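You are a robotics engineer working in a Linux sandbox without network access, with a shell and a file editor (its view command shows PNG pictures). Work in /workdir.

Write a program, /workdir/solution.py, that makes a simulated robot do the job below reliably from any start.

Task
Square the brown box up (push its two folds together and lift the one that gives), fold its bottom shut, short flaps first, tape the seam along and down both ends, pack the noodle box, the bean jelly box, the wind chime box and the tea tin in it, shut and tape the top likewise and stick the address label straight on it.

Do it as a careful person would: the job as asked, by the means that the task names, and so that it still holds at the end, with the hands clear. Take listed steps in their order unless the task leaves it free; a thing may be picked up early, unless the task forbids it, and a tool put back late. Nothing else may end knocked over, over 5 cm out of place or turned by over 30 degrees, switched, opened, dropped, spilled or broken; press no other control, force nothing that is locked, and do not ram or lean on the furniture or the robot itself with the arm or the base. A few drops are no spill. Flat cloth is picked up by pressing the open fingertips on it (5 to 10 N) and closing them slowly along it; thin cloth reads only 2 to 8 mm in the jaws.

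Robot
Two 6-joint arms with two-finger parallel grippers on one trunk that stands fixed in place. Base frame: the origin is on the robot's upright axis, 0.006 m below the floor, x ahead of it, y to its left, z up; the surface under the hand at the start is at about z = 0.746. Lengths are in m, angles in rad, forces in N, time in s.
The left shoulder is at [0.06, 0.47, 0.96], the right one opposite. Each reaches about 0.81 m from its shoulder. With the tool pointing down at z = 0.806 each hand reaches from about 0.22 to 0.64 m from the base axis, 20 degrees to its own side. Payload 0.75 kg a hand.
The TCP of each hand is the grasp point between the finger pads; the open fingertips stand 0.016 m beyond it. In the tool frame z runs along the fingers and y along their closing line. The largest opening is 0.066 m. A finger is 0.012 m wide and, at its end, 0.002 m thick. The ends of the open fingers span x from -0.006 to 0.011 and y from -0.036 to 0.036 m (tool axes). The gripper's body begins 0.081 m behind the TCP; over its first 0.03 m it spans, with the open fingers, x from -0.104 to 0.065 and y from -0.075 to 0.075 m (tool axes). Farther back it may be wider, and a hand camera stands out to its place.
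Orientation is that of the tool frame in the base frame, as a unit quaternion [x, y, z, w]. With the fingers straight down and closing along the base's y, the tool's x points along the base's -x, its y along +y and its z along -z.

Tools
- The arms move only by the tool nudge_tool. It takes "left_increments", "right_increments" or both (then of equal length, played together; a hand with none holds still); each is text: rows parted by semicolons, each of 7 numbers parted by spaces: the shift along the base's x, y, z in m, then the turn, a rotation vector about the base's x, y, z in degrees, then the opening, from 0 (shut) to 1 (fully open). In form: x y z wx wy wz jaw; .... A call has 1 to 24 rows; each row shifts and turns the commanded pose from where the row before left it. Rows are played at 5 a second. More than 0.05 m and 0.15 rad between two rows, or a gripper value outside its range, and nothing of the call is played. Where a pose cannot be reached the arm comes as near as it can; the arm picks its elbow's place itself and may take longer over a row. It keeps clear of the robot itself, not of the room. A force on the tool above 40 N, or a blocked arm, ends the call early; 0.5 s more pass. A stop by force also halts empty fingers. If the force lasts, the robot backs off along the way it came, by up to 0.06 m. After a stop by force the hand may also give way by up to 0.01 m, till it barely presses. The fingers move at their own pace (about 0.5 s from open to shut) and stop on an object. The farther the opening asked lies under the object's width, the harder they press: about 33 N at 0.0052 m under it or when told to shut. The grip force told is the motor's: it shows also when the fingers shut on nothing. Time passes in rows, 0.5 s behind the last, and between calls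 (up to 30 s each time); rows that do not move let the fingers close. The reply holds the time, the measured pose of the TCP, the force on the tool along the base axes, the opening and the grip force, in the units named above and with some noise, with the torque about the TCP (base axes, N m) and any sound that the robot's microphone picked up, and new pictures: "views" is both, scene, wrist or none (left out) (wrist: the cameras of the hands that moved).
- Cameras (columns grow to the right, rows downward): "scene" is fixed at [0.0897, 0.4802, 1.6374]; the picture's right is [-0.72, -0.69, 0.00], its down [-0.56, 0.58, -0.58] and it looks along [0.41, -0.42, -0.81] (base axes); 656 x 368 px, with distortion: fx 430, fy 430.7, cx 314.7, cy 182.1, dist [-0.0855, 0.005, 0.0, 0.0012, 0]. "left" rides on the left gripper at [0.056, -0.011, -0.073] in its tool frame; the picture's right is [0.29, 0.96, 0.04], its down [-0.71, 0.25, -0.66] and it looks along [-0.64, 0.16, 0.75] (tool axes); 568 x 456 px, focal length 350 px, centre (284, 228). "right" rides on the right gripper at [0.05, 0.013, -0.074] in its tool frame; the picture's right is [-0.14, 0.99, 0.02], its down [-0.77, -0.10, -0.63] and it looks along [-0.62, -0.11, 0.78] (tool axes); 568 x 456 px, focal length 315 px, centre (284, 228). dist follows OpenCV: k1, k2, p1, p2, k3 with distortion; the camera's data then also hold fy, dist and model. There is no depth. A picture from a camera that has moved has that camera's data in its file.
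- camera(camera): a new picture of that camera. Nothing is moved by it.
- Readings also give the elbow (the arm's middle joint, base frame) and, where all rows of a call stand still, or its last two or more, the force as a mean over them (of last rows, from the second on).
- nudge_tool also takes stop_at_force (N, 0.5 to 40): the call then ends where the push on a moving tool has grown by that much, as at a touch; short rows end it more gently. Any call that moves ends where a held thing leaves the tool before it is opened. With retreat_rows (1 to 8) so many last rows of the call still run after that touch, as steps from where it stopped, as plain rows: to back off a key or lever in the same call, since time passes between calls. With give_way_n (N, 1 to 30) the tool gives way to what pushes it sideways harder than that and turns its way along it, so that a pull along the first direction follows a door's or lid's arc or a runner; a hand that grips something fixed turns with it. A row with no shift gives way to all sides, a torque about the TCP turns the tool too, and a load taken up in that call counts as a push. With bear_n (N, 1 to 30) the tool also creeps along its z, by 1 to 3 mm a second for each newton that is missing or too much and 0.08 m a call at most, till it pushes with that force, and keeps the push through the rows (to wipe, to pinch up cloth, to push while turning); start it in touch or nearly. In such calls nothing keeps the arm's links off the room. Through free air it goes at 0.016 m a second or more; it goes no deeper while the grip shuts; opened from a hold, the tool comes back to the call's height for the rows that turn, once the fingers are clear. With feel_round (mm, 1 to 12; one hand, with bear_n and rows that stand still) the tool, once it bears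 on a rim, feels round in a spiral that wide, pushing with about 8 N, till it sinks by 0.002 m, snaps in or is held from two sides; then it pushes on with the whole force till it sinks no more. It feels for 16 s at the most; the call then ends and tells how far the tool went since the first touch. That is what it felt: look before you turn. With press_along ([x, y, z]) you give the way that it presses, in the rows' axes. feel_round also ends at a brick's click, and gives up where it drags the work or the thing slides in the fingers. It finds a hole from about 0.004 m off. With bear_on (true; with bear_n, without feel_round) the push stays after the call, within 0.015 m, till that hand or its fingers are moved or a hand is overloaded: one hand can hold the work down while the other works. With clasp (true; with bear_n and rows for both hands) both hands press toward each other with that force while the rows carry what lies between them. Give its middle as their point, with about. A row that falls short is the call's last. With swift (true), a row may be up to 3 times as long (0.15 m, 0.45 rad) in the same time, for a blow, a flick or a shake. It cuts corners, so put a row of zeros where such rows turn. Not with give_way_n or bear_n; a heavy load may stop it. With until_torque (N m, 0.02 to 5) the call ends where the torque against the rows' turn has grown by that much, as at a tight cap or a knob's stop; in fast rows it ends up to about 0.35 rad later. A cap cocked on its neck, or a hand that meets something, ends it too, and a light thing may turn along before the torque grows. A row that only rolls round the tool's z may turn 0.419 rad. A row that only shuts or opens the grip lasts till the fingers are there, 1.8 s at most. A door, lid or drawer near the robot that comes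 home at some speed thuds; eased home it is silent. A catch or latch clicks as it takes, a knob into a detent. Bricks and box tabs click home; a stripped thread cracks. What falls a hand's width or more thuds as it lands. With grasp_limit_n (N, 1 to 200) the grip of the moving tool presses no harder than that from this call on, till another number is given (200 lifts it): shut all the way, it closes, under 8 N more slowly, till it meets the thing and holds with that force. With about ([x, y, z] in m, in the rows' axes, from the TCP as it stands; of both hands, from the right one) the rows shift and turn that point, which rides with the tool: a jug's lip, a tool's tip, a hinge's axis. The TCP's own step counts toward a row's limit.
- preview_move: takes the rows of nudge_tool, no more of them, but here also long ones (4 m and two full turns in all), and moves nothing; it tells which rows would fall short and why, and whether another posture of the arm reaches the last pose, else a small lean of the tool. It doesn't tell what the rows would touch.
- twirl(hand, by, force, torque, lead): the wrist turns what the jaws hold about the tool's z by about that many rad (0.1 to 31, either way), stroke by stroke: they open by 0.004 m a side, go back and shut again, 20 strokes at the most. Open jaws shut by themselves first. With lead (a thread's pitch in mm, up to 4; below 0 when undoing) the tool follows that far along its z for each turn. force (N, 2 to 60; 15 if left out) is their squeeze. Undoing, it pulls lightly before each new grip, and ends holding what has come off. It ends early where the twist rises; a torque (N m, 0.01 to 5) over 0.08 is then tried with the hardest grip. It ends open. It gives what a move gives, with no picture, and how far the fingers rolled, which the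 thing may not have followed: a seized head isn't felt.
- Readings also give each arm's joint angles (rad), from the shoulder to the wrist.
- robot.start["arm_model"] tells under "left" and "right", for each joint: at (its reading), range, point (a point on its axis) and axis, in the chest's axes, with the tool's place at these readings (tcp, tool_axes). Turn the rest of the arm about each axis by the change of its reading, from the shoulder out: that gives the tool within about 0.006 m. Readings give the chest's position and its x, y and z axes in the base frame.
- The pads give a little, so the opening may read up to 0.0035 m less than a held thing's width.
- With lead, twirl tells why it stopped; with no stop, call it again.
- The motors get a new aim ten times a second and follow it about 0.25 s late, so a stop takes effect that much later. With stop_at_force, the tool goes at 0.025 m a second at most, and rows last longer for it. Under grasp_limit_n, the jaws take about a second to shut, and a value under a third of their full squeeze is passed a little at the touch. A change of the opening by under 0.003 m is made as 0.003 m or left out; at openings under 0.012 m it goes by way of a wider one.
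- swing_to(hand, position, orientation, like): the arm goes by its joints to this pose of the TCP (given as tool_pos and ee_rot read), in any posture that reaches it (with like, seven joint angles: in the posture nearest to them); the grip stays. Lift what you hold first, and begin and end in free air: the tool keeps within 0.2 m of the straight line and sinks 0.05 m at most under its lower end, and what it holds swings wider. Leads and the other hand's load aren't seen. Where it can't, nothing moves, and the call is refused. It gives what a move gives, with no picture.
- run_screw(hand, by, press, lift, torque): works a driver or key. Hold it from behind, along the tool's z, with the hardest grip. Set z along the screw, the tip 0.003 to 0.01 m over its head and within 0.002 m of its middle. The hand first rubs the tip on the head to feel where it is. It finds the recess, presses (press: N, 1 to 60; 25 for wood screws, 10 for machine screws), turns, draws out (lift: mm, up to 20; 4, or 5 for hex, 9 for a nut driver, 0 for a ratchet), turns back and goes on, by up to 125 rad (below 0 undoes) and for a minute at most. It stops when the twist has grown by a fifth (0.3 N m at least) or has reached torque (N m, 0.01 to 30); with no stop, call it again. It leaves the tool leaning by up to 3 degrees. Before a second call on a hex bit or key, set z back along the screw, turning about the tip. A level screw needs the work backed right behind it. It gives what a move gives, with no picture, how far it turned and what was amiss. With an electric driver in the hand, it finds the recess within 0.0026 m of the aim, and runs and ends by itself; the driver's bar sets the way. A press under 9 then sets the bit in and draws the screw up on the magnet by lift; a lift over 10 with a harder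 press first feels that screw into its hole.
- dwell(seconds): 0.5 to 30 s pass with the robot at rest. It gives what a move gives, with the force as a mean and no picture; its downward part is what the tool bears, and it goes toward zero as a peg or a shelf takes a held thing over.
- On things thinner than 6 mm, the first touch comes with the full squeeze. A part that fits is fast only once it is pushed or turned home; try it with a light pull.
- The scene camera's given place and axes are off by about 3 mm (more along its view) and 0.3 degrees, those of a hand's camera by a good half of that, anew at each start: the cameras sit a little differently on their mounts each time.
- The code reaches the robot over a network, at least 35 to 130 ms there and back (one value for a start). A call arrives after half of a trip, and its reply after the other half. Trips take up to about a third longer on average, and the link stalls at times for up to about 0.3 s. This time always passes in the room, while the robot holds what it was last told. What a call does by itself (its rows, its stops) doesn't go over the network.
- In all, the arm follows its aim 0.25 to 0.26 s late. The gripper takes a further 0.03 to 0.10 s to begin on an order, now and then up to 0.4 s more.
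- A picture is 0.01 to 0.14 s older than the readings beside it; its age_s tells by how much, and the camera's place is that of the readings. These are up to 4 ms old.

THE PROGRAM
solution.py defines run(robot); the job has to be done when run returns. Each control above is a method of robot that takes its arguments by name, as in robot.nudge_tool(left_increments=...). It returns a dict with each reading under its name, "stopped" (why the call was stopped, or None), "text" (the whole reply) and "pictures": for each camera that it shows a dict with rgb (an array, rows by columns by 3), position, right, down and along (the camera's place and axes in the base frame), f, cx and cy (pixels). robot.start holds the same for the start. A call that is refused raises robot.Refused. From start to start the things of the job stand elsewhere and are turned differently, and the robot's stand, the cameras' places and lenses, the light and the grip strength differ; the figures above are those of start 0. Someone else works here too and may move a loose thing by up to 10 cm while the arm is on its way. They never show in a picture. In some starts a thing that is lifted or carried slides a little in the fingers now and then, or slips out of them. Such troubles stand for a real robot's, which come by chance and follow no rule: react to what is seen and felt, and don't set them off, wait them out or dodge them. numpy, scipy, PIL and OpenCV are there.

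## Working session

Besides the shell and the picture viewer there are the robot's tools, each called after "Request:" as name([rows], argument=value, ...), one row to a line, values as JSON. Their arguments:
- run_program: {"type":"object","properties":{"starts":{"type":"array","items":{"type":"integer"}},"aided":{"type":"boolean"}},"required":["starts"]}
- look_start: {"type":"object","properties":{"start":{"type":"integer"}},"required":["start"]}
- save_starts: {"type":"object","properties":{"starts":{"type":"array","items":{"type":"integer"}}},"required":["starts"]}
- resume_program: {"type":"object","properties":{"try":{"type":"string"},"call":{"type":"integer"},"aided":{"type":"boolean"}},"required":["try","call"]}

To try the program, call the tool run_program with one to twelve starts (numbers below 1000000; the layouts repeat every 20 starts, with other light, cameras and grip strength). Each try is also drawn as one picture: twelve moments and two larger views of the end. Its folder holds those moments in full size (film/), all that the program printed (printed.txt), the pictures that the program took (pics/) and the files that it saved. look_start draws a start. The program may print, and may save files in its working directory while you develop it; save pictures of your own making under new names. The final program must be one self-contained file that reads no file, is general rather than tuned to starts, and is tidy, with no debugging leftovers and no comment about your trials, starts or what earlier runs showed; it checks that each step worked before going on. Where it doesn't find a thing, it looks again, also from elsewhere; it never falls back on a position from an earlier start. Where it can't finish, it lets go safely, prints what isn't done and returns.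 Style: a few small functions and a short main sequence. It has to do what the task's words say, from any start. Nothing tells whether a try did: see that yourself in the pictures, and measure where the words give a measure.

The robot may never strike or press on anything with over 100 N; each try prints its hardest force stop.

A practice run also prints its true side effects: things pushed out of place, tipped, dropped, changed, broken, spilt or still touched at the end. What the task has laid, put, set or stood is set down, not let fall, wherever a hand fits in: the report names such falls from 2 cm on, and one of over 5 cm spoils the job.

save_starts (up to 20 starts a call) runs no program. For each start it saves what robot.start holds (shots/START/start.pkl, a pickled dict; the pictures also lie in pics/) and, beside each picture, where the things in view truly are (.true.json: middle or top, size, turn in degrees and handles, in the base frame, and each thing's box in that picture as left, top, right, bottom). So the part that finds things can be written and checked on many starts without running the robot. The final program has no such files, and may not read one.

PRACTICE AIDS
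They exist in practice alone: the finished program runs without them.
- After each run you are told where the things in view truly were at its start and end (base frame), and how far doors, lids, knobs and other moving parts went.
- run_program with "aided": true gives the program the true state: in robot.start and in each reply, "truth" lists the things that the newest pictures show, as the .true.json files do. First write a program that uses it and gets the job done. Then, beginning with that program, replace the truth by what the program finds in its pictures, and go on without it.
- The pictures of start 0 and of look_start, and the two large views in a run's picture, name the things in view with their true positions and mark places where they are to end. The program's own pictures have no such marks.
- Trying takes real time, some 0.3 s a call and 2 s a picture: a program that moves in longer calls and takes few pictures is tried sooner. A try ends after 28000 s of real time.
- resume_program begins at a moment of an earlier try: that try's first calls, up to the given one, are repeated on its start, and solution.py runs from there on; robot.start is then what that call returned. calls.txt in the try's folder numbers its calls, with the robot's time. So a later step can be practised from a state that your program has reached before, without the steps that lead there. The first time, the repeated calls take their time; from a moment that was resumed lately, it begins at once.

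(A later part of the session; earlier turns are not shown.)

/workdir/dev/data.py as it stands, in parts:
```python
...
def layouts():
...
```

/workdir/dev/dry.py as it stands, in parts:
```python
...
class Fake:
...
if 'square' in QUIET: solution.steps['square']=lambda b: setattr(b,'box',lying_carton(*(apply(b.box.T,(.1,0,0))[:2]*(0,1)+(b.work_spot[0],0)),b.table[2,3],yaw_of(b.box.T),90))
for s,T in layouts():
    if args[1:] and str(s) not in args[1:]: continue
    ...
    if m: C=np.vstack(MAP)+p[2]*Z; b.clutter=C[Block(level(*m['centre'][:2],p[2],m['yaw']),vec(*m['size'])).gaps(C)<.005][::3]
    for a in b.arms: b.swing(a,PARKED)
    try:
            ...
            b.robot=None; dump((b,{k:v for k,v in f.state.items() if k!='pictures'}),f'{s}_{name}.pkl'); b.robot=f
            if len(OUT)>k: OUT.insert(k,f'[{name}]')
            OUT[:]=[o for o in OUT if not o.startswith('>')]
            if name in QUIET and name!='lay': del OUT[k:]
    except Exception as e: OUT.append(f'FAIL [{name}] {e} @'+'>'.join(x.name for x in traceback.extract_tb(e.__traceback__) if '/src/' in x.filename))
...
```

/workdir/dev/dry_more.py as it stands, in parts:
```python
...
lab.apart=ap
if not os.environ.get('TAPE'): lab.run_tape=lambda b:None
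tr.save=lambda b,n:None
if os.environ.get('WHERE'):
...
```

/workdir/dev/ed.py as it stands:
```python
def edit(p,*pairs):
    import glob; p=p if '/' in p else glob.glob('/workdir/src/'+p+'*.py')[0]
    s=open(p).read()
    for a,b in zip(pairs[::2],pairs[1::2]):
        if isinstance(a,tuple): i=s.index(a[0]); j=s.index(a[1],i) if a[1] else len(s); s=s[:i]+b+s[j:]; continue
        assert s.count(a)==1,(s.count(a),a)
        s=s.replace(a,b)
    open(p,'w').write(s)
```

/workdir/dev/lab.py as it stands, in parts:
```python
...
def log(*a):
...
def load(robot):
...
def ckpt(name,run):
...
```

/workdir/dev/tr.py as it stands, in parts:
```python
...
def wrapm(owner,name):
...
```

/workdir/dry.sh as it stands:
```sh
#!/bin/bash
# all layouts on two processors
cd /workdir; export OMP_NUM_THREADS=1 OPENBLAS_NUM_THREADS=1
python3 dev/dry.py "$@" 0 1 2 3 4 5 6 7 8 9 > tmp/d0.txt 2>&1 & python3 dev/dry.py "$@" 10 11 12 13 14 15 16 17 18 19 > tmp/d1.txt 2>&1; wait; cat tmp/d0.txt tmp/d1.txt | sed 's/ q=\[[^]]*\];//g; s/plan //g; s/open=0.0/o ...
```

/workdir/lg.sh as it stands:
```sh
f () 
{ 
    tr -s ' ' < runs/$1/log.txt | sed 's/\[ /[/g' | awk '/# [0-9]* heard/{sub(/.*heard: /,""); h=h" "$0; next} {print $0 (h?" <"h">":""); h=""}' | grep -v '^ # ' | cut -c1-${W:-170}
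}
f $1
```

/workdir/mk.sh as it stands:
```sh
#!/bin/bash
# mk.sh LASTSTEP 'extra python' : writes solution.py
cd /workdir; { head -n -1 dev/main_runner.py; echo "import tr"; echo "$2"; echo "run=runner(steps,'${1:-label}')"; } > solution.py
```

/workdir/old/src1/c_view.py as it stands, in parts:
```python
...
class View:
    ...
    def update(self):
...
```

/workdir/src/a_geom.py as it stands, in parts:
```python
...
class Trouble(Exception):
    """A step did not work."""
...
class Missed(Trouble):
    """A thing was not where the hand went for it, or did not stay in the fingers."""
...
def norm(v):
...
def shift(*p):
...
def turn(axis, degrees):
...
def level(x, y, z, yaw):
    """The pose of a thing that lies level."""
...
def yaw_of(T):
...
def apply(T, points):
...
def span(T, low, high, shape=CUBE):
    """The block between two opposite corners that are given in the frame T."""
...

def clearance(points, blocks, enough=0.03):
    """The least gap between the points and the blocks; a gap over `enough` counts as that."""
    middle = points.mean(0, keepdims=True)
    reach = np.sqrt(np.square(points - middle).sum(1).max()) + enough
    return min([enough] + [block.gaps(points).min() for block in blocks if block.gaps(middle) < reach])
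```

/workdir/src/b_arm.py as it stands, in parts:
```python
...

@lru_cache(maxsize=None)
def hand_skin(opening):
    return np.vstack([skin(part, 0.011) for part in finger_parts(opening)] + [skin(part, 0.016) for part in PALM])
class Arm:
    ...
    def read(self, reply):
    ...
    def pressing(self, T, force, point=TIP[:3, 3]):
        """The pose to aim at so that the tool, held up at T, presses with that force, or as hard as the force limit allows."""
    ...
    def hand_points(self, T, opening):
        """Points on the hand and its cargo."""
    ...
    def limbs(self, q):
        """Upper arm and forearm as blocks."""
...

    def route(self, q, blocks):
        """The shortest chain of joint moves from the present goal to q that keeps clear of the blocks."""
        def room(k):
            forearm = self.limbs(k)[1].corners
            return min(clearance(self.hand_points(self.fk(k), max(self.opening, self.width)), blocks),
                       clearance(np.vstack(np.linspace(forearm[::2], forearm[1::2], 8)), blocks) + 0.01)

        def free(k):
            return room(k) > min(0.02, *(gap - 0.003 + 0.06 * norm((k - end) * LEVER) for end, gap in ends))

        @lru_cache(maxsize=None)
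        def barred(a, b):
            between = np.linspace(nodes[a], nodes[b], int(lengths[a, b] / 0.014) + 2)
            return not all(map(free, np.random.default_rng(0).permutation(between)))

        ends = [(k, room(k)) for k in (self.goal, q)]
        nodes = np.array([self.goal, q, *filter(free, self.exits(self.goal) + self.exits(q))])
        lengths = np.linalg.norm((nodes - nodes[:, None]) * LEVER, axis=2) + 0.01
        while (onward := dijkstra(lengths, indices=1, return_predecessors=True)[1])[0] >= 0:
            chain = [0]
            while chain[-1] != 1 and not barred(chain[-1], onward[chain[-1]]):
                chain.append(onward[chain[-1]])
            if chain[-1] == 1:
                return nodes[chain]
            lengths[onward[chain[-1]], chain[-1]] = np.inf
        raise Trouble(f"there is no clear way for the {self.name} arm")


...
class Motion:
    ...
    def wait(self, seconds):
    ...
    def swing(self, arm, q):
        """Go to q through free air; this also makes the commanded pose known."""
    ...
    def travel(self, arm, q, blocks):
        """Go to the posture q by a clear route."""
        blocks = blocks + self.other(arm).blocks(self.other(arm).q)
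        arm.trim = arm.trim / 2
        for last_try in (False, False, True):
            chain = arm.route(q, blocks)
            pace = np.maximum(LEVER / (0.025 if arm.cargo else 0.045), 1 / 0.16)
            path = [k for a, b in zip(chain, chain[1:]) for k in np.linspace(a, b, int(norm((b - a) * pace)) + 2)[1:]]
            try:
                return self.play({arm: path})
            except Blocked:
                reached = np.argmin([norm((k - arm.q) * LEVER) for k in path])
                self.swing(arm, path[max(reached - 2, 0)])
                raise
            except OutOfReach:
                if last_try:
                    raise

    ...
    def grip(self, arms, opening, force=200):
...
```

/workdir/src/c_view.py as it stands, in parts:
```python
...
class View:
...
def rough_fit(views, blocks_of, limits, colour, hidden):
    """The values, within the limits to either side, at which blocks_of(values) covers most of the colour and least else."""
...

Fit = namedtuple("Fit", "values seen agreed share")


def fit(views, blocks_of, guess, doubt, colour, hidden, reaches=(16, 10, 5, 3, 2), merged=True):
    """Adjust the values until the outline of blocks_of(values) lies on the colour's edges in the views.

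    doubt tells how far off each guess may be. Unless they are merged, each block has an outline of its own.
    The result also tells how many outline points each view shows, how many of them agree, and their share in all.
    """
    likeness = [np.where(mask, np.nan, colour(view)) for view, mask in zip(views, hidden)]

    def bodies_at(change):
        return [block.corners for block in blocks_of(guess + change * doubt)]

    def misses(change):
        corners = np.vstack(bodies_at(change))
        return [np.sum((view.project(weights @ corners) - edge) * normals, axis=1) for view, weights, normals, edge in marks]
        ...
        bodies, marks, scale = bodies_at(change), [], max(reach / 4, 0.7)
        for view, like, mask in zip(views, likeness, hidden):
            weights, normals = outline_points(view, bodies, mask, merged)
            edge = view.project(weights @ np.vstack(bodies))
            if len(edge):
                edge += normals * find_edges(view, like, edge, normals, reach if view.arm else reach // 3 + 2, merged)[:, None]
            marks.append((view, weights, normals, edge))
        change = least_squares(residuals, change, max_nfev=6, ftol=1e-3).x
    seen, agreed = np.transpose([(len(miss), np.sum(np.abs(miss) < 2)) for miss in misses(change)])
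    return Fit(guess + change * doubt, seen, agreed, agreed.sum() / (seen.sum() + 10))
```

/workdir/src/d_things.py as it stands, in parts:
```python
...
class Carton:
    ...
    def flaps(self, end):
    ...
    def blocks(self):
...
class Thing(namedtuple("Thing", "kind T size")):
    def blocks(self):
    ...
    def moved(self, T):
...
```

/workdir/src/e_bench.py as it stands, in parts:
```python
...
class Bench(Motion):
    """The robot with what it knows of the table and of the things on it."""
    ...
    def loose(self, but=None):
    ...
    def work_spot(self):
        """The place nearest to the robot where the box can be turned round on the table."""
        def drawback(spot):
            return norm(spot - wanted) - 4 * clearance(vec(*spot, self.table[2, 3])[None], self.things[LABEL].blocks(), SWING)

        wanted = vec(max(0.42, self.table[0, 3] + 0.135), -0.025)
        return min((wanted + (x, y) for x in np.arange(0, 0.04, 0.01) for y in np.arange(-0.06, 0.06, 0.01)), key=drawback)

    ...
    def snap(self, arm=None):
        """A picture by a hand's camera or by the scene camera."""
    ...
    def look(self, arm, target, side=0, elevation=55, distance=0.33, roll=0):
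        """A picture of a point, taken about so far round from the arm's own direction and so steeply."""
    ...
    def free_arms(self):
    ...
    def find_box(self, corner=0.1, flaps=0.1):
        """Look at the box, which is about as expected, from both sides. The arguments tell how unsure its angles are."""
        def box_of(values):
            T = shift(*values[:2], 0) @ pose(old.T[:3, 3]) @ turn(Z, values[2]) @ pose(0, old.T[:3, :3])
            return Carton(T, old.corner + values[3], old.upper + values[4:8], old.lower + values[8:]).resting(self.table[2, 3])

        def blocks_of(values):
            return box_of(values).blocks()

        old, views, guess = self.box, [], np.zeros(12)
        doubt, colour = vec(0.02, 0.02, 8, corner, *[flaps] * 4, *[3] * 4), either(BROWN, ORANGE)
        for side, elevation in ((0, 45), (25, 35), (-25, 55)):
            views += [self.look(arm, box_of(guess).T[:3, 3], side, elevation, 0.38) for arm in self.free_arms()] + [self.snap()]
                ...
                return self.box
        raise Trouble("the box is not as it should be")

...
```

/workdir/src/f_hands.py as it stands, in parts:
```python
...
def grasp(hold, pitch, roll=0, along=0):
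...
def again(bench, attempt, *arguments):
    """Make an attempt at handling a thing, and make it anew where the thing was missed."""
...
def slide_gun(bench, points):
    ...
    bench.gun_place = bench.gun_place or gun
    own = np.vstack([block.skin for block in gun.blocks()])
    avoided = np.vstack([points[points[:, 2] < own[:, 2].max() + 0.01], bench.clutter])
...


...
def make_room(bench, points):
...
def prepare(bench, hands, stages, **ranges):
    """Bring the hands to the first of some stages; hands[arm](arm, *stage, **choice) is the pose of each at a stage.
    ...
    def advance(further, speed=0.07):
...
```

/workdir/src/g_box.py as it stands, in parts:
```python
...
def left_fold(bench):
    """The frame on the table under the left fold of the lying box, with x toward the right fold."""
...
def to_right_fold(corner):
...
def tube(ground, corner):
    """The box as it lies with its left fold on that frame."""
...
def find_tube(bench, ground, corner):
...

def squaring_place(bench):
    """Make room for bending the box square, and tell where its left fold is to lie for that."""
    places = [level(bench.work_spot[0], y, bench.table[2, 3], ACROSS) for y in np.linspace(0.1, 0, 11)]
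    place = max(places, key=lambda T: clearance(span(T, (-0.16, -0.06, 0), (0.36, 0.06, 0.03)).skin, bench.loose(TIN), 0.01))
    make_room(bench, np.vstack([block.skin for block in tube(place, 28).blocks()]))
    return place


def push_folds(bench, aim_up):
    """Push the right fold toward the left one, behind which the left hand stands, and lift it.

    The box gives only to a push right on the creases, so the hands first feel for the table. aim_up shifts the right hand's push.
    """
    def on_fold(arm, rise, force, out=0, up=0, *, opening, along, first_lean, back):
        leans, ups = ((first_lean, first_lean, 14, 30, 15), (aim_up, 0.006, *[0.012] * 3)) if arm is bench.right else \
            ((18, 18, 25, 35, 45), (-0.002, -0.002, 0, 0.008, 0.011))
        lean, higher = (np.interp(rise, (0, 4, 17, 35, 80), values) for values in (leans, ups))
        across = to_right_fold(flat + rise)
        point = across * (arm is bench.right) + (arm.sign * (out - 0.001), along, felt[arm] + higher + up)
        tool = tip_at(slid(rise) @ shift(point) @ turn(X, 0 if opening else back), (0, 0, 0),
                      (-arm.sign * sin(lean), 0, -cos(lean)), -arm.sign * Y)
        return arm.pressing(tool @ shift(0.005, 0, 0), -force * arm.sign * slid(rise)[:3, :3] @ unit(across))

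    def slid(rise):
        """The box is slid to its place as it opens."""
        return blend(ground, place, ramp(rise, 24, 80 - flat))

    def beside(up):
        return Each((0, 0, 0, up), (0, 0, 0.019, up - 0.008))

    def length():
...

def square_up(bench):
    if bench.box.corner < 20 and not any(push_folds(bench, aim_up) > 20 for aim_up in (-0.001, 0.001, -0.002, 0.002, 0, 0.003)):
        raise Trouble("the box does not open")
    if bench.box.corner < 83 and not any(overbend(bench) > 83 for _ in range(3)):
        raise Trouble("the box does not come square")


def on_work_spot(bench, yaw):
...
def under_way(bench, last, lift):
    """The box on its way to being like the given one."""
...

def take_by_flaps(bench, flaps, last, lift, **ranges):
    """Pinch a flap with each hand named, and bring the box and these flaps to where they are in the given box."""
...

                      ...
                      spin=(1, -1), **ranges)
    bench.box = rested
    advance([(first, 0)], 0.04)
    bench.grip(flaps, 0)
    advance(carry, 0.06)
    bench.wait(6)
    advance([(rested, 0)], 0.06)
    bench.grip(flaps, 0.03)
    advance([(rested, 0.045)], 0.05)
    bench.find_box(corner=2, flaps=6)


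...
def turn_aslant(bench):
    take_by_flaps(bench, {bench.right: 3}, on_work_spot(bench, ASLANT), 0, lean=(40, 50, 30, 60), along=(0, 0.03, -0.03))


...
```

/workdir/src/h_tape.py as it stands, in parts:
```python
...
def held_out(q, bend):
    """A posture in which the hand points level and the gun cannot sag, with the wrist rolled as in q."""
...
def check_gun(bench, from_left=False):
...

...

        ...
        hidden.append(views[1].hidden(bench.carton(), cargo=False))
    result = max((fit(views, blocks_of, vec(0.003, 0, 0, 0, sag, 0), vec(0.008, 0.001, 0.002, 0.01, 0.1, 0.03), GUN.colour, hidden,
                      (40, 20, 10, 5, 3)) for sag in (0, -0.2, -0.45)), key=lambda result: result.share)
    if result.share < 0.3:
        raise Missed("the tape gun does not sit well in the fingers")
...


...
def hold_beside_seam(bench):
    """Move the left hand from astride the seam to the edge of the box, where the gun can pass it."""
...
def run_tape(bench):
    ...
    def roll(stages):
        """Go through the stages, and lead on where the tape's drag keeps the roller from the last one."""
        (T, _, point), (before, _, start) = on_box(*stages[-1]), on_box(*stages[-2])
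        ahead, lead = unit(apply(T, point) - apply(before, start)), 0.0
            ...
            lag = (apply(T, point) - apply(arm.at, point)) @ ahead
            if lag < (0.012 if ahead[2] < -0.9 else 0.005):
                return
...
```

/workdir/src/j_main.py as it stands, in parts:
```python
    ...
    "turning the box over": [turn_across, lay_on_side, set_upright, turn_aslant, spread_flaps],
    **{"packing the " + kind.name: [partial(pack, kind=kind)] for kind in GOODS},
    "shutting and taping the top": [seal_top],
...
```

Request:
save_starts(starts=[114,134,154])

```text
shots/114: start.pkl, pics/000_scene.true.json, pics/000_right.true.json, pics/000_left.true.json
shots/134: start.pkl, pics/000_scene.true.json, pics/000_right.true.json, pics/000_left.true.json
shots/154: start.pkl, pics/000_scene.true.json, pics/000_right.true.json, pics/000_left.true.json
```

```bash
cd /workdir && python3 - <<'E'
import json,glob
for s in (14,114,134,154):
    T={}
    for f in glob.glob(f'shots/{s}/pics/*.true.json'):
        J=json.load(open(f)); T.update({t['name']:t for t in (J if isinstance(J,list) else J['things'])})
    print(s,[(n[:6],T[n]['centre'],T[n]['yaw'],T[n]['size']) for n in ('noodle box','address label') if n in T])
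E
```

```text
14 [('noodle', [0.544, 0.285, 0.751], 17.0, [0.049, 0.167, 0.031]), ('addres', [0.674, 0.254, 0.81], -100.0, [0.076, 0.114, 0.0])]
114 [('noodle', [0.544, 0.284, 0.751], 17.0, [0.049, 0.167, 0.031]), ('addres', [0.674, 0.254, 0.81], -100.0, [0.076, 0.114, 0.0])]
134 [('noodle', [0.544, 0.285, 0.751], 17.0, [0.049, 0.167, 0.031]), ('addres', [0.674, 0.254, 0.81], -100.0, [0.076, 0.114, 0.0])]
154 [('noodle', [0.544, 0.284, 0.751], 17.0, [0.049, 0.167, 0.031]), ('addres', [0.674, 0.254, 0.81], -100.0, [0.076, 0.114, 0.0])]
```

```bash
cd /workdir && cp -r src old/src_153 && cd dev && python3 - <<'E'
from ed import edit
edit('a',('def clearance(',None),'''def clearances(points, blocks, enough=0.03):
    """The least gap between the points and each block; a gap over `enough` counts as that."""
    middle = points.mean(0, keepdims=True)
    reach = np.sqrt(np.square(points - middle).sum(1).max()) + enough
    return np.array([block.gaps(points).min(initial=enough) if block.gaps(middle) < reach else enough for block in blocks])


def clearance(points, blocks, enough=0.03):
    return clearances(points, blocks, enough).min(initial=enough)


''')
edit('b',('    def route(','        @lru_cache(maxsize=None)\n        def barred'),'''    def route(self, q, blocks, tight=False):
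        """The shortest chain of joint moves from the present goal to q that keeps clear of the blocks.

        Near its ends it may come as near to each block as it is there, and a tight route as near to all as to the nearest.
        """
        def room(k):
            forearm = self.limbs(k)[1].corners
            gaps = np.minimum(clearances(self.hand_points(self.fk(k), max(self.opening, self.width)), blocks),
                              clearances(np.vstack(np.linspace(forearm[::2], forearm[1::2], 8)), blocks) + 0.01)
            return gaps.min(initial=1) if tight else gaps

        def free(k):
            first, last = (gaps - 0.003 + 0.06 * norm((k - end) * LEVER) for end, gaps in ends)
            return np.all(room(k) > np.minimum(first, last).clip(max=0.02))

''',
'''        raise Trouble(f"there is no clear way for the {self.name} arm")
''','''        if tight:
            raise Trouble(f"there is no clear way for the {self.name} arm")
        return self.route(q, blocks, tight=True)
''',
'''for k in np.linspace(a, b, int(norm((b - a) * pace)) + 2)[1:]]''','''for k in np.linspace(a, b, int(norm((b - a) * pace)) + 2)][1:]''')
edit('e','''wanted = vec(max(0.42, self.table[0, 3] + 0.135), -0.025)''','''wanted = vec(max(np.interp(self.table[0, 3], (0.285, 0.365), (0.42, 0.47)), self.table[0, 3] + 0.105), -0.025)''',
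('        for side, elevation in ((0, 45), (25, 35), (-25, 55)):','        raise Trouble("the box is not as it should be")'),
'''        for side, elevation, enough in ((0, 45, 0.7), (25, 35, 0.66), (-25, 55, 0.62)):
            views += [self.look(arm, box_of(guess).T[:3, 3], side, elevation, 0.38) for arm in self.free_arms()] + [self.snap()]
            hidden = [view.hidden(self.loose()) for view in views]
            fit_from = partial(fit, views, blocks_of, doubt=doubt, colour=colour, hidden=hidden, reaches=(40, 24, 12, 6, 3, 2))
            results = [fit_from(guess)]
            if side:
                results.append(fit_from(rough_fit(views, blocks_of, doubt * (8, 8, 5, 4, 8, 8, 8, 8, 1, 1, 1, 1), colour, hidden)))
            if best_fit(results).share < 0.85:
                results.append(fit_from(best_fit(results).values))
            if best_fit(results).share > enough:
                self.box = box_of(best_fit(results).values)
                return self.box
''')
edit('c','''Fit = namedtuple("Fit", "values seen agreed share")
''','''Fit = namedtuple("Fit", "values share")


def best_fit(fits):
    return max(fits, key=lambda result: result.share)
''','''    The result also tells how many outline points each view shows, how many of them agree, and their share in all.
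''','''    The result also tells what share of the outline agrees with the views.
''',('    seen, agreed = np.transpose(',None),'''    agreed = np.abs(np.concatenate(misses(change))) < 2
    return Fit(guess + change * doubt, agreed.sum() / (len(agreed) + 10))


''')
edit('h',('    result = max((fit(views','    if result.share < 0.3'),'''    result = best_fit(fit(views, blocks_of, vec(0.003, 0, 0, 0, sag, 0), vec(0.008, 0.001, 0.002, 0.01, 0.1, 0.03), GUN.colour, hidden,
                          (40, 20, 10, 5, 3)) for sag in (0, -0.2, -0.45))
''','''(T, _, point), (before, _, start) = on_box''','''(T, push, point), (before, _, start) = on_box''','''0.012 if ahead[2] < -0.9 else 0.005''','''0.012 if push.any() and ahead[2] < -0.9 else 0.005''')
edit('g','''    bench.box = rested
    advance([(first, 0)], 0.04)
    bench.grip(flaps, 0)
    advance(carry, 0.06)
    bench.wait(6)
''','''    advance([(first, 0)], 0.04)
    bench.grip(flaps, 0)
    check_pinch(flaps)
    bench.box = rested
    advance(carry, 0.06)
    bench.wait(6)
    check_pinch(flaps)
''','''def take_by_flaps(''','''def check_pinch(arms):
    if min(arm.width for arm in arms) < 0.0007:
        raise Missed("a flap is not in the fingers")


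def take_by_flaps(''','''{bench.right: 3}, on_work_spot(bench, ASLANT), 0, lean=(40, 50, 30, 60), along=(0, 0.03, -0.03))''','''{bench.left: 3}, on_work_spot(bench, ASLANT), 0, lean=(40, 45, 50, 35, 55), along=(-0.03, -0.05, 0))''')
s=open('dry.py').read()
i=s.index("for s,T in layouts():"); j=s.index("    for a in b.arms: b.swing(a,PARKED)")
s=s[:i]+'''SURVEYS={int(l.split()[1].split('start')[1])%20:l.split()[1] for l in open('/workdir/ckpt/index.txt') if l.startswith('survey')}
for s in map(int,args[1:] or range(20)):
    OUT=[]; f=Fake(pickle.load(open(f'/workdir/shots/{s%20}/start.pkl','rb'))); b=f.b=Bench(f); t0=time.time(); o=ckpt('survey',SURVEYS[s%20]); M=BASE
    if s>=20 or os.environ.get('SEED'):
        g=np.random.default_rng(s+1000*int(os.environ.get('SEED',0))); M=turn(Z,g.uniform(-7,6))@shift(g.uniform(.21,.37),g.uniform(-.02,.02),g.uniform(.73,.752))@inv(o.table); OUT.append('edge %.2f'%(M@o.table)[0,3])
    b.box=o.box.at(M@o.box.T); b.table=M@o.table; b.things={k:t.moved(M) for k,t in o.things.items()}; b.clutter=apply(M,o.clutter)
'''+s[j:]
open('dry.py','w').write(s)
s=open('tr.py').read()
s+='''@wrapm(Arm,'route')
def _(old,a,q,blocks,tight=False):
    if tight: log('  tight',a.name,'>'.join(x.name for x in traceback.extract_stack() if '/src/' in x.filename and 'b_arm' not in x.filename and x.name not in('reach','persist')))
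    return old(a,q,blocks,tight)
'''
open('tr.py','w').write(s)
E
grep -n "seen\|agreed" showfit.py | head -3; cd ..; ./mk.sh; time TAPE=1 ./dry.sh lay:label
```

```text
0 20 [square]|aside tea tin [ 0.33 -0.24]|to [ 0.31 -0.49]|slide gun|by [-0.007 -0.023]|aside noodle bo [0.42 0.25]|to [0.34 0.3 ]|FAIL [turn] a flap is not in the fingers @turn_aslant>take_by_flaps>check_pinch
1 20 [square]|aside tea tin [ 0.43 -0.26]|to [ 0.43 -0.42]|slide gun|by [ 0.05 -0.  ]|aside bean jell [0.43 0.22]|to [0.36 0.34]|FAIL [turn] a flap is not in the fingers @turn_aslant>take_by_flaps>check_pinch
2 22 [lay]|bring noodle bo [0.43 0.16]|to [0.42 0.18]|aside tea tin [ 0.29 -0.27]|to [ 0.38 -0.52]|aside noodle bo [0.42 0.18]|to [0.41 0.42]|left 2.85 open=0 alon=-0.015 firs=8 back=30 (card 3@18 s 0.76@23/24 gap -4@12)|FAIL [square]  @square_up><genexpr>>push_folds>prepare>reach
3 27 [lay]|bring noodle bo [0.47 0.13]|to [0.43 0.42]|bring tea tin [0.59 0.3 ]|to [0.58 0.35]|[square]|aside bean jell [0.46 0.25]|to [0.41 0.28]|FAIL [turn] a flap is not in the fingers @turn_aslant>take_by_flaps>check_pinch
4 18 [square]|aside tea tin [ 0.33 -0.26]|to [ 0.36 -0.34]|aside noodle bo [0.45 0.24]|to [0.43 0.39]|FAIL [turn] a flap is not in the fingers @turn_aslant>take_by_flaps>check_pinch
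5 28 [lay]|bring bean jell [0.35 0.15]|to [0.33 0.21]|[square]|aside noodle bo [0.46 0.28]|to [0.47 0.35]|aside bean jell [0.33 0.21]|to [0.33 0.47]|slide gun|by [-0.121 -0.07 ]|FAIL [turn] a flap is not in the fingers @turn_aslant>take_by_flaps>check_pinch
6 21 [lay]|bring noodle bo [0.38 0.17]|to [0.35 0.19]|[square]|aside noodle bo [0.35 0.19]|to [0.33 0.35]|FAIL [turn] a flap is not in the fingers @turn_aslant>take_by_flaps>check_pinch
7 18 [square]|aside tea tin [ 0.27 -0.34]|to [ 0.36 -0.51]|aside noodle bo [0.36 0.19]|to [0.32 0.28]|FAIL [turn] a flap is not in the fingers @turn_aslant>take_by_flaps>check_pinch
8 16 [square]|aside tea tin [ 0.51 -0.3 ]|to [ 0.38 -0.4 ]|FAIL [turn] a flap is not in the fingers @turn_aslant>take_by_flaps>check_pinch
9 22 [square]|aside tea tin [ 0.46 -0.26]|to [ 0.43 -0.39]|slide gun|by [0.02 0.  ]|aside noodle bo [0.44 0.24]|to [0.61 0.47]|FAIL [turn] a flap is not in the fingers @turn_aslant>take_by_flaps>check_pinch
10 14 [square]|aside tea tin [ 0.34 -0.33]|to [ 0.36 -0.51]|FAIL [turn] a flap is not in the fingers @turn_aslant>take_by_flaps>check_pinch
11 20 [square]|aside tea tin [ 0.34 -0.25]|to [ 0.38 -0.42]|slide gun|by [ 0.069 -0.04 ]|aside noodle bo [0.4  0.21]|to [0.48 0.25]|FAIL [turn] a flap is not in the fingers @turn_aslant>take_by_flaps>check_pinch
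12 16 [square]|aside tea tin [ 0.29 -0.28]|to [ 0.38 -0.45]|FAIL [turn] a flap is not in the fingers @turn_aslant>take_by_flaps>check_pinch
13 20 [square]|aside tea tin [ 0.32 -0.29]|to [ 0.38 -0.45]|slide gun|by [-0.017 -0.01 ]|aside noodle bo [0.41 0.2 ]|to [0.38 0.23]|FAIL [turn] a flap is not in the fingers @turn_aslant>take_by_flaps>check_pinch
14 18 [lay]|bring wind chim [0.64 0.41]|to [0.41 0.42]|[square]|aside tea tin [ 0.46 -0.29]|to [ 0.46 -0.44]|FAIL [turn] a flap is not in the fingers @turn_aslant>take_by_flaps>check_pinch
15 19 [square]|aside tea tin [ 0.3  -0.21]|to [ 0.56 -0.4 ]|slide gun|by [-0.012 -0.032]|aside bean jell [0.36 0.28]|to [0.4 0.4]|FAIL [turn] a flap is not in the fingers @turn_aslant>take_by_flaps>check_pinch
16 18 [square]|aside tea tin [ 0.38 -0.33]|to [ 0.46 -0.47]|FAIL [turn] a flap is not in the fingers @turn_aslant>take_by_flaps>check_pinch
17 33 [lay]|bring bean jell [0.64 0.09]|left 0.86 o59 spin=0 pitc=45 roll=0 alon=-0.033  (card 11@1 s 0.86@1/5 gap 16@1)|to [0.39 0.29]|[square]|aside tea tin [ 0.4  -0.22]|to [ 0.44 -0.33]|aside bean jell [0.39 0.29]|to [0.41 0.47]|aside wind chim [0.38 0.37]|to [0.43 0.37]|FAIL [turn] a flap is not in the fingers @turn_aslant>take_by_flaps>check_pinch
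18 27 [square]|aside wind chim [ 0.36 -0.31]|to [ 0.35 -0.41]|slide gun|by [0.065 0.   ]|aside noodle bo [0.45 0.2 ]|to [0.38 0.42]|FAIL [turn] a flap is not in the fingers @turn_aslant>take_by_flaps>check_pinch
19 15 [square]|aside tea tin [ 0.32 -0.29]|to [ 0.33 -0.34]|FAIL [turn] a flap is not in the fingers @turn_aslant>take_by_flaps>check_pinch
real	3m34.264s
user	6m51.939s
sys	0m0.457s
```

```bash
cd /workdir && echo "lab.check_pinch=lambda arms:None" >> dev/dry_more.py && sed -i "s/OUT\[:\]=\[o for o in OUT if not o.startswith('>')\]/OUT[:]=[o for o in OUT if not o.startswith(('>',)+('aside','to [','by [','bring','slide')*(not tr.VERBOSE))]/" dev/dry.py && python3 - <<'E'
s=open('/workdir/dev/dry.py').read()
a="            if len(OUT)>k: OUT.insert(k,f'[{name}]')\n"
s=s.replace(a,''); s=s.replace("            if name in QUIET and name!='lay'",a+"            if name in QUIET and name!='lay'")
open('/workdir/dev/dry.py','w').write(s)
E
WHERE=1 python3 dev/dry.py lay:square 2 -v | cut -c1-1200; TAPE=1 python3 -m cProfile -s cumtime dev/dry.py lay:label 0 | grep -v '^$' | head -32 | cut -c1-600
```

```text
2 t=102 cpu=22 [lay] | bring noodle bo [0.43 0.16] | plan left 0.14 open=0.0593 spin=0 pitc=10 roll=0 alon=0 | to [0.42 0.18] | aside tea tin [ 0.29 -0.27] | plan right 0.04 open=0.0656 spin=0 pitc=0 roll=0 alon=0 | to [ 0.38 -0.52] | aside noodle bo [0.42 0.18] | plan left 0.07 open=0.0653 spin=180 pitc=0 roll=12 alon=0 | to [0.41 0.42] | address at [ 0.02  -0.055  0.054] tool [ 0.068  0.03  -0.067] spot [ 0.42  -0.025] | plan left 2.85 open=0 alon=-0.015 firs=8 back=30 (card 3@18 strain 0.76@23/24 d=0.388 q=[ 0.8  0.4  1.9 -1.1 -0.3  0.2]; gap -4@12) | FAIL [square] the left hand has no room or no reach @square_up><genexpr>>push_folds>prepare>reach
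0 t=365 cpu=28 > hold [-0.005  0.002 -0.025] | > landed -0.0065 | > landed -0.0065 | > landed -0.0065 | FAIL [bottom] the tape gun does not get onto the box @seal_bottom>tape_seam>run_tape
         20357276 function calls (20315804 primitive calls) in 28.407 seconds
   Ordered by: cumulative time
   ncalls  tottime  percall  cumtime  percall filename:lineno(function)
    527/1    0.004    0.000   28.425   28.425 {built-in method builtins.exec}
        1    0.001    0.001   28.425   28.425 dry.py:1(<module>)
       51    0.148    0.003   15.340    0.301 b_arm.py:183(choose)
   276/45    0.001    0.000   13.297    0.295 tr.py:7(<lambda>)
8301/7822    0.009    0.000   13.052    0.002 {built-in method builtins.any}
        1    0.000    0.000   12.748   12.748 g_box.py:124(square_up)
        7    0.000    0.000   12.265    1.752 f_hands.py:89(way_to_move)
        7    0.000    0.000   12.264    1.752 f_hands.py:95(plan_for)
        2    0.000    0.000   12.020    6.010 g_box.py:125(<genexpr>)
        1    0.000    0.000   12.020   12.020 g_box.py:36(push_folds)
        1    0.000    0.000   11.776   11.776 g_box.py:368(lay_out_goods)
    31575    0.898    0.000   10.944    0.000 a_geom.py:165(clearances)
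   707938    9.954    0.000   10.052    0.000 a_geom.py:142(gaps)
        4    0.000    0.000    9.724    2.431 f_hands.py:78(again)
        2    0.000    0.000    9.211    4.605 f_hands.py:173(make_room)
        6    0.000    0.000    8.692    1.449 f_hands.py:183(prepare)
    24637    0.015    0.000    8.422    0.000 a_geom.py:172(clearance)
        2    0.000    0.000    7.726    3.863 tr.py:97(_)
        2    0.001    0.001    7.726    3.863 f_hands.py:154(set_aside)
     2422    0.035    0.000    6.349    0.003 f_hands.py:156(drawback)
    46525    0.024    0.000    5.292    0.000 {built-in method builtins.min}
        1    0.000    0.000    4.859    4.859 g_box.py:28(squaring_place)
       42    0.001    0.000    4.778    0.114 b_arm.py:345(travel)
       40    0.000    0.000    4.665    0.117 tr.py:77(_)
       40    0.001    0.000    4.664    0.117 e_bench.py:53(reach)
       42    0.000    0.000    4.462    0.106 tr.py:158(_)
       42    0.009    0.000    4.461    0.106 b_arm.py:237(route)
     3268    0.020    0.000    4.312    0.001 f_hands.py:91(way_of)
```

```bash
cd /workdir && W=200 ./lg.sh 149_start2 | sed -n '/CKPT lay/,/CKPT pushed/p' | grep -v 'locate\|close'; grep OVERHANG old/src_149/d_things.py | head -1; grep -n "^LABEL" -A1 old/src_149/d_things.py; TAB=back python3 dev/dry.py +square:square 2 | tr -s ' ' | cut -c1-420
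```

```text
CKPT lay 149_start2 97 t=182
 aside tea tin [0.29 -0.27]
 to [0.38 -0.52]
 plan left 1.02 open=0 alon=-0.015 firs=8 back=30 (card 9@20 strain 0.75@2/24 d=0.471 q=[0.6 0.8 1.6 -2.4 -0.3 1. ]; gap 7@12)
 > gives 0.0092
 box [88] moved [-12. 14.] 0 c=32 [0 0 0 0] err [-5. -0. 3.] -0.8 c=31 b[-0 0 0 1] t[0 0 0 0]
CKPT pushed 149_start2 152 t=293
134:LABEL = Kind("address label", either(white, MINT), yaws=range(0, 360, 6), body=lambda size: [SHEET],
135-             marks=[(SHEET, either(white, MINT)), (HEADER, MINT), (FEEDER, filled(dark))], bulk=lambda size: [SHEET, FEEDER])
0 9.37 open=0.04 alon=-0.015 firs=8 back=0 strain [1. 0.9 0.9 0.9 0.9 0.9 0.9 0.9 0.9 0.9 0.9 0.9 0.9 0.7 0.5 0.4 0.2 0. 0. 0. 0. 0. 0. 0. ] gap [30, 3, -20, -20, -11, -5, 21, 21, 21, 21, 21, -9, -18, -13, 0, 0, -2, 5, 14, 19, 26, 10, 25, 30] touch [30, 30, 30, 30, 30, 30, 30, 30, 30, 30, 30, 30, 30, 30, 30, 30, 30, 30, 28, 26, 24, 25, 30, 30]
15 6.61 open=0 alon=-0.015 firs=8 back=15 strain [0.3 0.2 0.2 0.2 0.2 0.2 0.2 0.2 0.2 0.2 0.2 0.2 0.2 0.1 0. 0. 0. 0. 0. 0.2 0.3 0.2 0.2 0.1] gap [30, 16, -14, -14, -10, -6, 12, 12, 12, 12, 12, -8, -16, -3, -6, -8, -2, 0, 6, 16, 27, 11, 20, 30] touch [30, 30, 30, 30, 30, 30, 30, 30, 30, 30, 30, 30, 30, 30, 29, 27, 25, 22, 20, 18, 16, 17, 30, 30]
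30 6.93 open=0 alon=0 firs=8 back=30 strain [0. 0.3 0.5 0.5 0.5 0.5 0.5 0.5 0.5 0.5 0.5 0.1 0. 0. 0. 0. 0.2 0.3 0.3 0.4 0.4 0.2 0.3 0.7] gap [30, 12, -13, -13, -9, -7, 0, 0, 0, 0, 0, -9, -16, -10, -16, -13, -10, -3, 2, 10, 25, 1, 12, 30] touch [30, 30, 20, 20, 21, 22, 25, 25, 25, 25, 25, 22, 22, 22, 19, 18, 16, 13, 11, 9, 8, 9, 30, 30]
45 8.45 open=0 alon=0.015 firs=8 back=45 strain [1.1 1.1 1. 1. 1. 0.9 0.9 0.9 0.9 0.9 0.9 0.4 0.1 0. 0. 0. 0. 0. 0. 0. 0. 0. 0. 0.4] gap [30, 0, -18, -18, -16, -17, -3, -3, -3, -3, -3, -15, -18, -15, -13, -16, -13, -8, -3, 9, 23, -1, 7, 30] touch [30, 30, 0, 0, 0, 1, 4, 4, 4, 4, 4, 0, 0, 0, 0, 0, -1, -2, -3, -4, -5, -3, 30, 30]
0 9.37 open=0.04 alon=-0.015 firs=8 back=0 strain [1. 0.9 0.9 0.9 0.9 0.9 0.9 0.9 0.9 0.9 0.9 0.9 0.9 0.7 0.5 0.4 0.2 0. 0. 0. 0. 0. 0. 0. ] gap [30, 3, -20, -20, -11, -5, 21, 21, 21, 21, 21, -9, -18, -13, 0, 15, 27, 30, 30, 30, 30, 30, 30, 30] touch [30, 30, 30, 30, 30, 30, 30, 30, 30, 30, 30, 30, 30, 30, 30, 30, 30, 30, 28, 26, 24, 25, 30, 30]
15 6.61 open=0 alon=-0.015 firs=8 back=15 strain [0.3 0.2 0.2 0.2 0.2 0.2 0.2 0.2 0.2 0.2 0.2 0.2 0.2 0.1 0. 0. 0. 0. 0. 0.2 0.3 0.2 0.2 0.1] gap [30, 16, -14, -14, -10, -6, 26, 26, 26, 26, 26, -8, -16, -3, 9, 26, 30, 30, 30, 30, 30, 30, 30, 30] touch [30, 30, 30, 30, 30, 30, 30, 30, 30, 30, 30, 30, 30, 30, 29, 27, 25, 22, 20, 18, 16, 17, 30, 30]
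30 2.82 open=0 alon=-0.015 firs=8 back=30 strain [0. 0.5 0.7 0.7 0.7 0.6 0.6 0.6 0.6 0.6 0.6 0.2 0. 0. 0. 0.1 0.2 0.3 0.3 0.3 0.3 0.2 0.3 0.8] gap [30, 17, 0, 0, 5, 8, 30, 30, 30, 30, 30, 2, -4, 7, 19, 30, 30, 30, 30, 30, 30, 30, 30, 30] touch [30, 30, 20, 20, 21, 22, 25, 25, 25, 25, 25, 22, 22, 22, 19, 18, 16, 13, 11, 9, 7, 9, 30, 30]
45 4.14 open=0 alon=-0.015 firs=8 back=45 strain [1.2 1. 0.8 0.8 0.7 0.7 0.7 0.7 0.7 0.7 0.7 0.2 0. 0. 0. 0. 0. 0. 0. 0. 0. 0. 0. 0.2] gap [30, 22, 15, 15, 20, 23, 30, 30, 30, 30, 30, 15, 7, 17, 28, 30, 30, 30, 30, 30, 30, 30, 30, 30] touch [30, 30, 0, 0, 0, 1, 4, 4, 4, 4, 4, 0, 0, 0, 0, 0, -1, -2, -3, -4, -5, -3, 30, 30]
0 9.35 open=0.04 alon=-0.015 firs=8 back=0 strain [1. 0.9 0.9 0.9 0.9 0.9 0.9 0.9 0.9 0.9 0.9 0.9 0.9 0.7 0.5 0.4 0.2 0. 0. 0. 0. 0. 0. 0. ] gap [30, 3, -20, -20, -11, -5, 21, 21, 21, 21, 21, -9, -18, -13, 0, 15, 27, 30, 30, 30, 30, 30, 30, 30] touch [30, 30, 30, 30, 30, 30, 30, 30, 30, 30, 30, 30, 30, 30, 30, 30, 30, 30, 28, 26, 24, 25, 30, 30]
15 6.59 open=0 alon=-0.015 firs=8 back=15 strain [0.3 0.2 0.2 0.2 0.2 0.2 0.2 0.2 0.2 0.2 0.2 0.2 0.2 0.1 0. 0. 0. 0. 0. 0.2 0.3 0.2 0.2 0.1] gap [30, 16, -14, -14, -10, -6, 26, 26, 26, 26, 26, -8, -16, -3, 9, 26, 30, 30, 30, 30, 30, 30, 30, 30] touch [30, 30, 30, 30, 30, 30, 30, 30, 30, 30, 30, 30, 30, 30, 29, 27, 25, 22, 20, 18, 16, 17, 30, 30]
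30 2.81 open=0 alon=-0.015 firs=8 back=30 strain [0. 0.5 0.7 0.7 0.7 0.6 0.6 0.6 0.6 0.6 0.6 0.2 0. 0. 0. 0.1 0.2 0.3 0.3 0.3 0.3 0.2 0.3 0.8] gap [30, 17, 0, 0, 5, 8, 30, 30, 30, 30, 30, 2, -4, 7, 19, 30, 30, 30, 30, 30, 30, 30, 30, 30] touch [30, 30, 20, 20, 21, 22, 25, 25, 25, 25, 25, 22, 22, 22, 19, 18, 16, 13, 11, 9, 7, 9, 30, 30]
45 4.12 open=0 alon=-0.015 firs=8 back=45 strain [1.2 1. 0.8 0.8 0.7 0.7 0.7 0.7 0.7 0.7 0.7 0.2 0. 0. 0. 0. 0. 0. 0. 0. 0. 0. 0. 0.2] gap [30, 22, 15, 15, 20, 23, 30, 30, 30, 30, 30, 15, 7, 17, 28, 30, 30, 30, 30, 30, 30, 30, 30, 30] touch [30, 30, 0, 0, 0, 1, 4, 4, 4, 4, 4, 0, 0, 0, 0, 0, -1, -2, -3, -4, -5, -3, 30, 30]
2 t=73 cpu=12 aside tea tin [ 0.29 -0.27] | to [ 0.38 -0.52] | aside noodle bo [0.42 0.18] | to [0.41 0.42] | plan left 2.85 open=0 alon=-0.015 firs=8 back=30 (card 3@18 strain 0.76@23/24 d=0.388 q=[ 0.8 0.4 1.9 -1.1 -0.3 0.2]; gap -4@12) | FAIL [square] the left hand has no room or no reach @square_up><genexpr>>push_folds>prepare>reach
```

View /workdir/shots/2/pics/000_left.png

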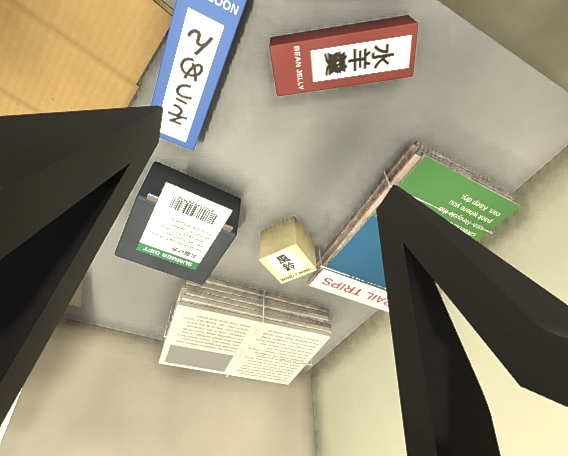

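```bash
cd /workdir/tmp && cat > t15.py <<'E'
import sys; sys.path.insert(0,'/workdir/dev')
from tr import *
SURVEYS={int(l.split()[1].split('start')[1])%20:l.split()[1] for l in open('/workdir/ckpt/index.txt') if l.startswith('survey')}
for s in range(20):
    b=ckpt('survey',SURVEYS[s]); g=left_fold(b); z=span(g,(-.11,-.05,.04),(0,.05,.08))
    L=open(f'/workdir/runs/{SURVEYS[s]}/log.txt').read().split('CKPT pushed')[0]
    print(s,'gap %.0f'%(1e3*clearance(z.skin,b.things[LABEL].blocks(),.1)),'reach %.2f %.2f'%(norm((g[:3,3]-b.left.shoulder)[:2]),norm((apply(g,(.39,0,0))-b.right.shoulder)[:2])),'yaw %.0f'%yaw_of(g),'dx %.2f'%(b.box.T[0,3]-b.work_spot[0]),'y %.2f'%g[1,3],re.findall(r'gives (\S+)',L))
E
python3 t15.py
```

```text
0 gap 42 reach 0.48 0.47 yaw -91 dx 0.03 y 0.19 ['0.0096']
1 gap 41 reach 0.52 0.53 yaw -85 dx 0.07 y 0.18 ['0.0479', '0.009']
2 gap -35 reach 0.60 0.38 yaw -112 dx 0.04 y 0.09 ['0.0092']
3 gap 47 reach 0.57 0.42 yaw -94 dx 0.02 y 0.08 ['0.0092']
4 gap 42 reach 0.51 0.48 yaw -94 dx 0.05 y 0.19 ['0.009']
5 gap 100 reach 0.47 0.45 yaw -70 dx -0.02 y 0.08 []
6 gap 100 reach 0.48 0.44 yaw -68 dx -0.03 y 0.07 ['0.0109']
7 gap 39 reach 0.50 0.39 yaw -92 dx -0.01 y 0.12 ['0.0099']
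8 gap 47 reach 0.53 0.43 yaw -98 dx 0.01 y 0.14 ['0.0085']
9 gap -4 reach 0.53 0.44 yaw -103 dx 0.02 y 0.18 ['0.009']
10 gap 100 reach 0.50 0.44 yaw -84 dx 0.01 y 0.11 ['0.0113']
11 gap 55 reach 0.50 0.43 yaw -97 dx 0.01 y 0.16 ['0.0027', '0.0083']
12 gap 100 reach 0.53 0.48 yaw -77 dx 0.05 y 0.08 ['0.0107']
13 gap -5 reach 0.53 0.43 yaw -97 dx 0.04 y 0.14 ['0.0096']
14 gap 77 reach 0.53 0.51 yaw -87 dx 0.03 y 0.16 ['0.0078']
15 gap 41 reach 0.42 0.46 yaw -89 dx -0.01 y 0.22 ['0.0083']
16 gap 71 reach 0.59 0.42 yaw -100 dx 0.02 y 0.09 ['0.0118']
17 gap 100 reach 0.39 0.49 yaw -82 dx -0.02 y 0.24 ['0.0081']
18 gap 42 reach 0.53 0.49 yaw -90 dx 0.06 y 0.15 ['0.0091']
19 gap 42 reach 0.46 0.45 yaw -85 dx 0.00 y 0.17 ['0.009']
```

```bash
cd /workdir/dev && python3 - <<'E'
from ed import edit
edit('g',('def squaring_place(','def push_folds('),'''def squaring_place(bench):
    """Make room for bending the box square, and tell where its left fold is to lie for that."""
    places = [level(bench.work_spot[0], y, bench.table[2, 3], ACROSS) for y in np.linspace(0.1, 0, 11)]
    place = max(places, key=lambda T: clearance(span(T, (-0.16, -0.06, 0), (0.36, 0.06, 0.03)).skin, bench.loose(TIN), 0.01))
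    make_room(bench, skins(tube(place, 28).blocks()))
    return place


def is_awkward(bench):
    """Whether the flat box lies with a fold too far off, or too near to the label feeder."""
    ground = left_fold(bench)
    folds = ground[:3, 3], apply(ground, to_right_fold(2))
    return (max(norm((fold - arm.shoulder)[:2]) for fold, arm in zip(folds, bench.arms)) > 0.595
            or clearance(span(ground, (-0.11, -0.05, 0.04), (0, 0.05, 0.08)).skin, bench.things[LABEL].blocks()) < -0.012)


def draw_to(bench, place):
    """Draw the flat box along the table by its near flaps."""
    def on_card(arm, box, force, up, opening, bearing):
        x, y, _ = apply(box.T, (arm.sign * 0.12, 0, 0.105))
        return arm.pressing(grasp(level(x, y, place[2, 3] + 2 * CARD + up, yaw_of(box.T) + bearing), 0), -force * Z)

    way = under_way(bench, tube(place, 2), 0)
    make_room(bench, np.vstack([skins(box.blocks()) for box in way[1::2]]))
    stages = [(way[0], 0, ABOVE), (way[0], 0, 0.02), *((box, 9, 0) for box in way), (way[-1], 0, 0.02), (way[-1], 0, ABOVE)]
    prepare(bench, dict.fromkeys(bench.arms, on_card), stages, opening=[0.03], bearing=(-90, -60, -120))(stages, 0.05)
    find_tube(bench, place, 2)


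''','''def square_up(bench):
''','''def square_up(bench):
    if bench.box.corner < 20 and is_awkward(bench):
        draw_to(bench, squaring_place(bench))
''')
edit('a','''def clearances(''','''def skins(blocks):
    return np.vstack([block.skin for block in blocks])


def clearances(''')
edit('f','''np.vstack([block.skin for block in gun.blocks()])''','skins(gun.blocks())')
edit('j','''[partial(pack, kind=kind)]''','''[lambda bench, kind=kind: again(bench, pack, kind)]''')
edit('./dry_more.py',"if not os.environ.get('TAPE'): lab.run_tape=lambda b:None\n",'''_rt=lab.run_tape
def cg(b,from_left=False):
    if from_left: raise tr.Done
lab.check_gun=cg
def rt(b):
    with suppress(tr.Done): _rt(b)
    b.swing(b.right,held_out(b.right.goal,-.6)); lab.hold_beside_seam(b)
lab.run_tape=rt
''')
E
cd ..; time ./dry.sh lay:label
```

```text
0 40 
1 42 [chime]|left 1.10 o66 spin=0 pitc=10 roll=0 alon=0  (card 7@4 s 0.95@3/5 gap 23@4)|[tin]|right 0.77 o573 spin=0 pitc=25 roll=0 alon=0  (card 7@4 s 0.63@3/5 gap 17@4)
2 18 aside tea tin [ 0.29 -0.27]|to [ 0.38 -0.52]|slide gun|by [-0.005 -0.019]|left inf|FAIL [square]  @square_up>draw_to>prepare>reach
3 53 [tin]|left 1.39 o583 spin=0 pitc=0 roll=0 alon=0  (card 1@4 s 0.60@3/5 )
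4 41 [chime]|left 0.75 o66 spin=90 pitc=10 roll=0 alon=0  (card 8@4 s 0.81@3/5 gap 21@0)
5 50 [side]|left 1.15 o56 slan=75 (card 30@13 s 0.00@0/17 gap 2@15)
6 42 [chime]|left 0.87 o66 spin=0 pitc=10 roll=0 alon=0  (card 6@4 s 0.79@3/5 gap 23@4)
7 39 [upright]|left 1.05 o4 spin=1 lean=40 alon=0 (card 5@1 s 0.76@10/11 gap 4@9)|[chime]|left 0.98 o66 spin=0 pitc=10 roll=0 alon=0  (card 5@4 s 0.77@3/5 gap 23@4)
8 36 [chime]|left 0.96 o66 spin=90 pitc=10 roll=12 alon=0  (card 8@4 s 0.95@3/5 gap 19@1)|[tin]|right 0.88 o608 spin=0 pitc=25 roll=0 alon=0  (card 6@4 s 0.64@3/5 gap 17@4)
9 43 [chime]|left 0.81 o66 spin=0 pitc=10 roll=0 alon=0  (card 9@4 s 0.91@3/5 gap 16@1)|[tin]|right 0.72 o594 spin=0 pitc=25 roll=0 alon=0  (card 7@4 s 0.59@3/5 gap 15@4)
10 33 [bottom]|right 0.71 o4 spin=190 pitc=0 ( s 0.95@3/7 gap 6@1)|[chime]|left 0.77 o66 spin=0 pitc=10 roll=0 alon=0  (card 9@4 s 0.87@3/5 gap 23@4)
11 38 [chime]|left 0.77 o66 spin=0 pitc=10 roll=0 alon=0  (card 7@4 s 0.78@3/5 gap 24@4)
12 37 [noodles]|left 0.88 o565 spin=180 pitc=20 roll=12 alon=0  (card 7@4 s 0.59@3/5 gap 16@1)|[jelly]|left 0.76 o503 spin=0 pitc=20 roll=-12 alon=0  (card 12@4 s 0.88@1/5 gap 3@4)|[chime]|left 0.85 o66 spin=0 pitc=10 roll=0 alon=0  (card 7@4 s 0.80@3/5 gap 25@4)
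13 42 
14 19 > hold [-0.005  0.002 -0.027]|right inf|FAIL [bottom]  @seal_bottom>tape_seam>again>take_gun>take>reach
15 42 [chime]|left 0.87 o66 spin=90 pitc=10 roll=0 alon=0  (card 7@4 s 0.81@3/5 gap 24@4)
16 39 [noodles]|left 0.76 o613 spin=0 pitc=20 roll=-12 alon=0  (card 9@4 s 0.82@3/5 gap 20@1)|[chime]|left 1.04 o66 spin=0 pitc=10 roll=0 alon=0  (card 9@4 s 1.01@3/5 gap 24@4)|[tin]|right 0.90 o599 spin=0 pitc=25 roll=12 alon=0  (card 7@4 s 0.73@3/5 gap 18@4)
17 55 [lay]|left 0.86 o59 spin=0 pitc=45 roll=0 alon=-0.033  (card 11@1 s 0.86@1/5 gap 16@1)|[chime]|left 0.75 o66 spin=0 pitc=10 roll=0 alon=0  (card 8@4 s 0.81@3/5 gap 22@4)|[tin]|right 0.74 o604 spin=0 pitc=20 roll=0 alon=0  (card 7@4 s 0.70@3/5 gap 19@4)
18 54 [tin]|left 1.20 o593 spin=0 pitc=0 roll=0 alon=0  (card 2@4 s 0.51@3/5 )
19 35 [chime]|left 0.73 o66 spin=0 pitc=10 roll=0 alon=0  (card 8@4 s 0.79@3/5 gap 22@4)
real	6m43.568s
user	13m10.918s
sys	0m0.916s
```

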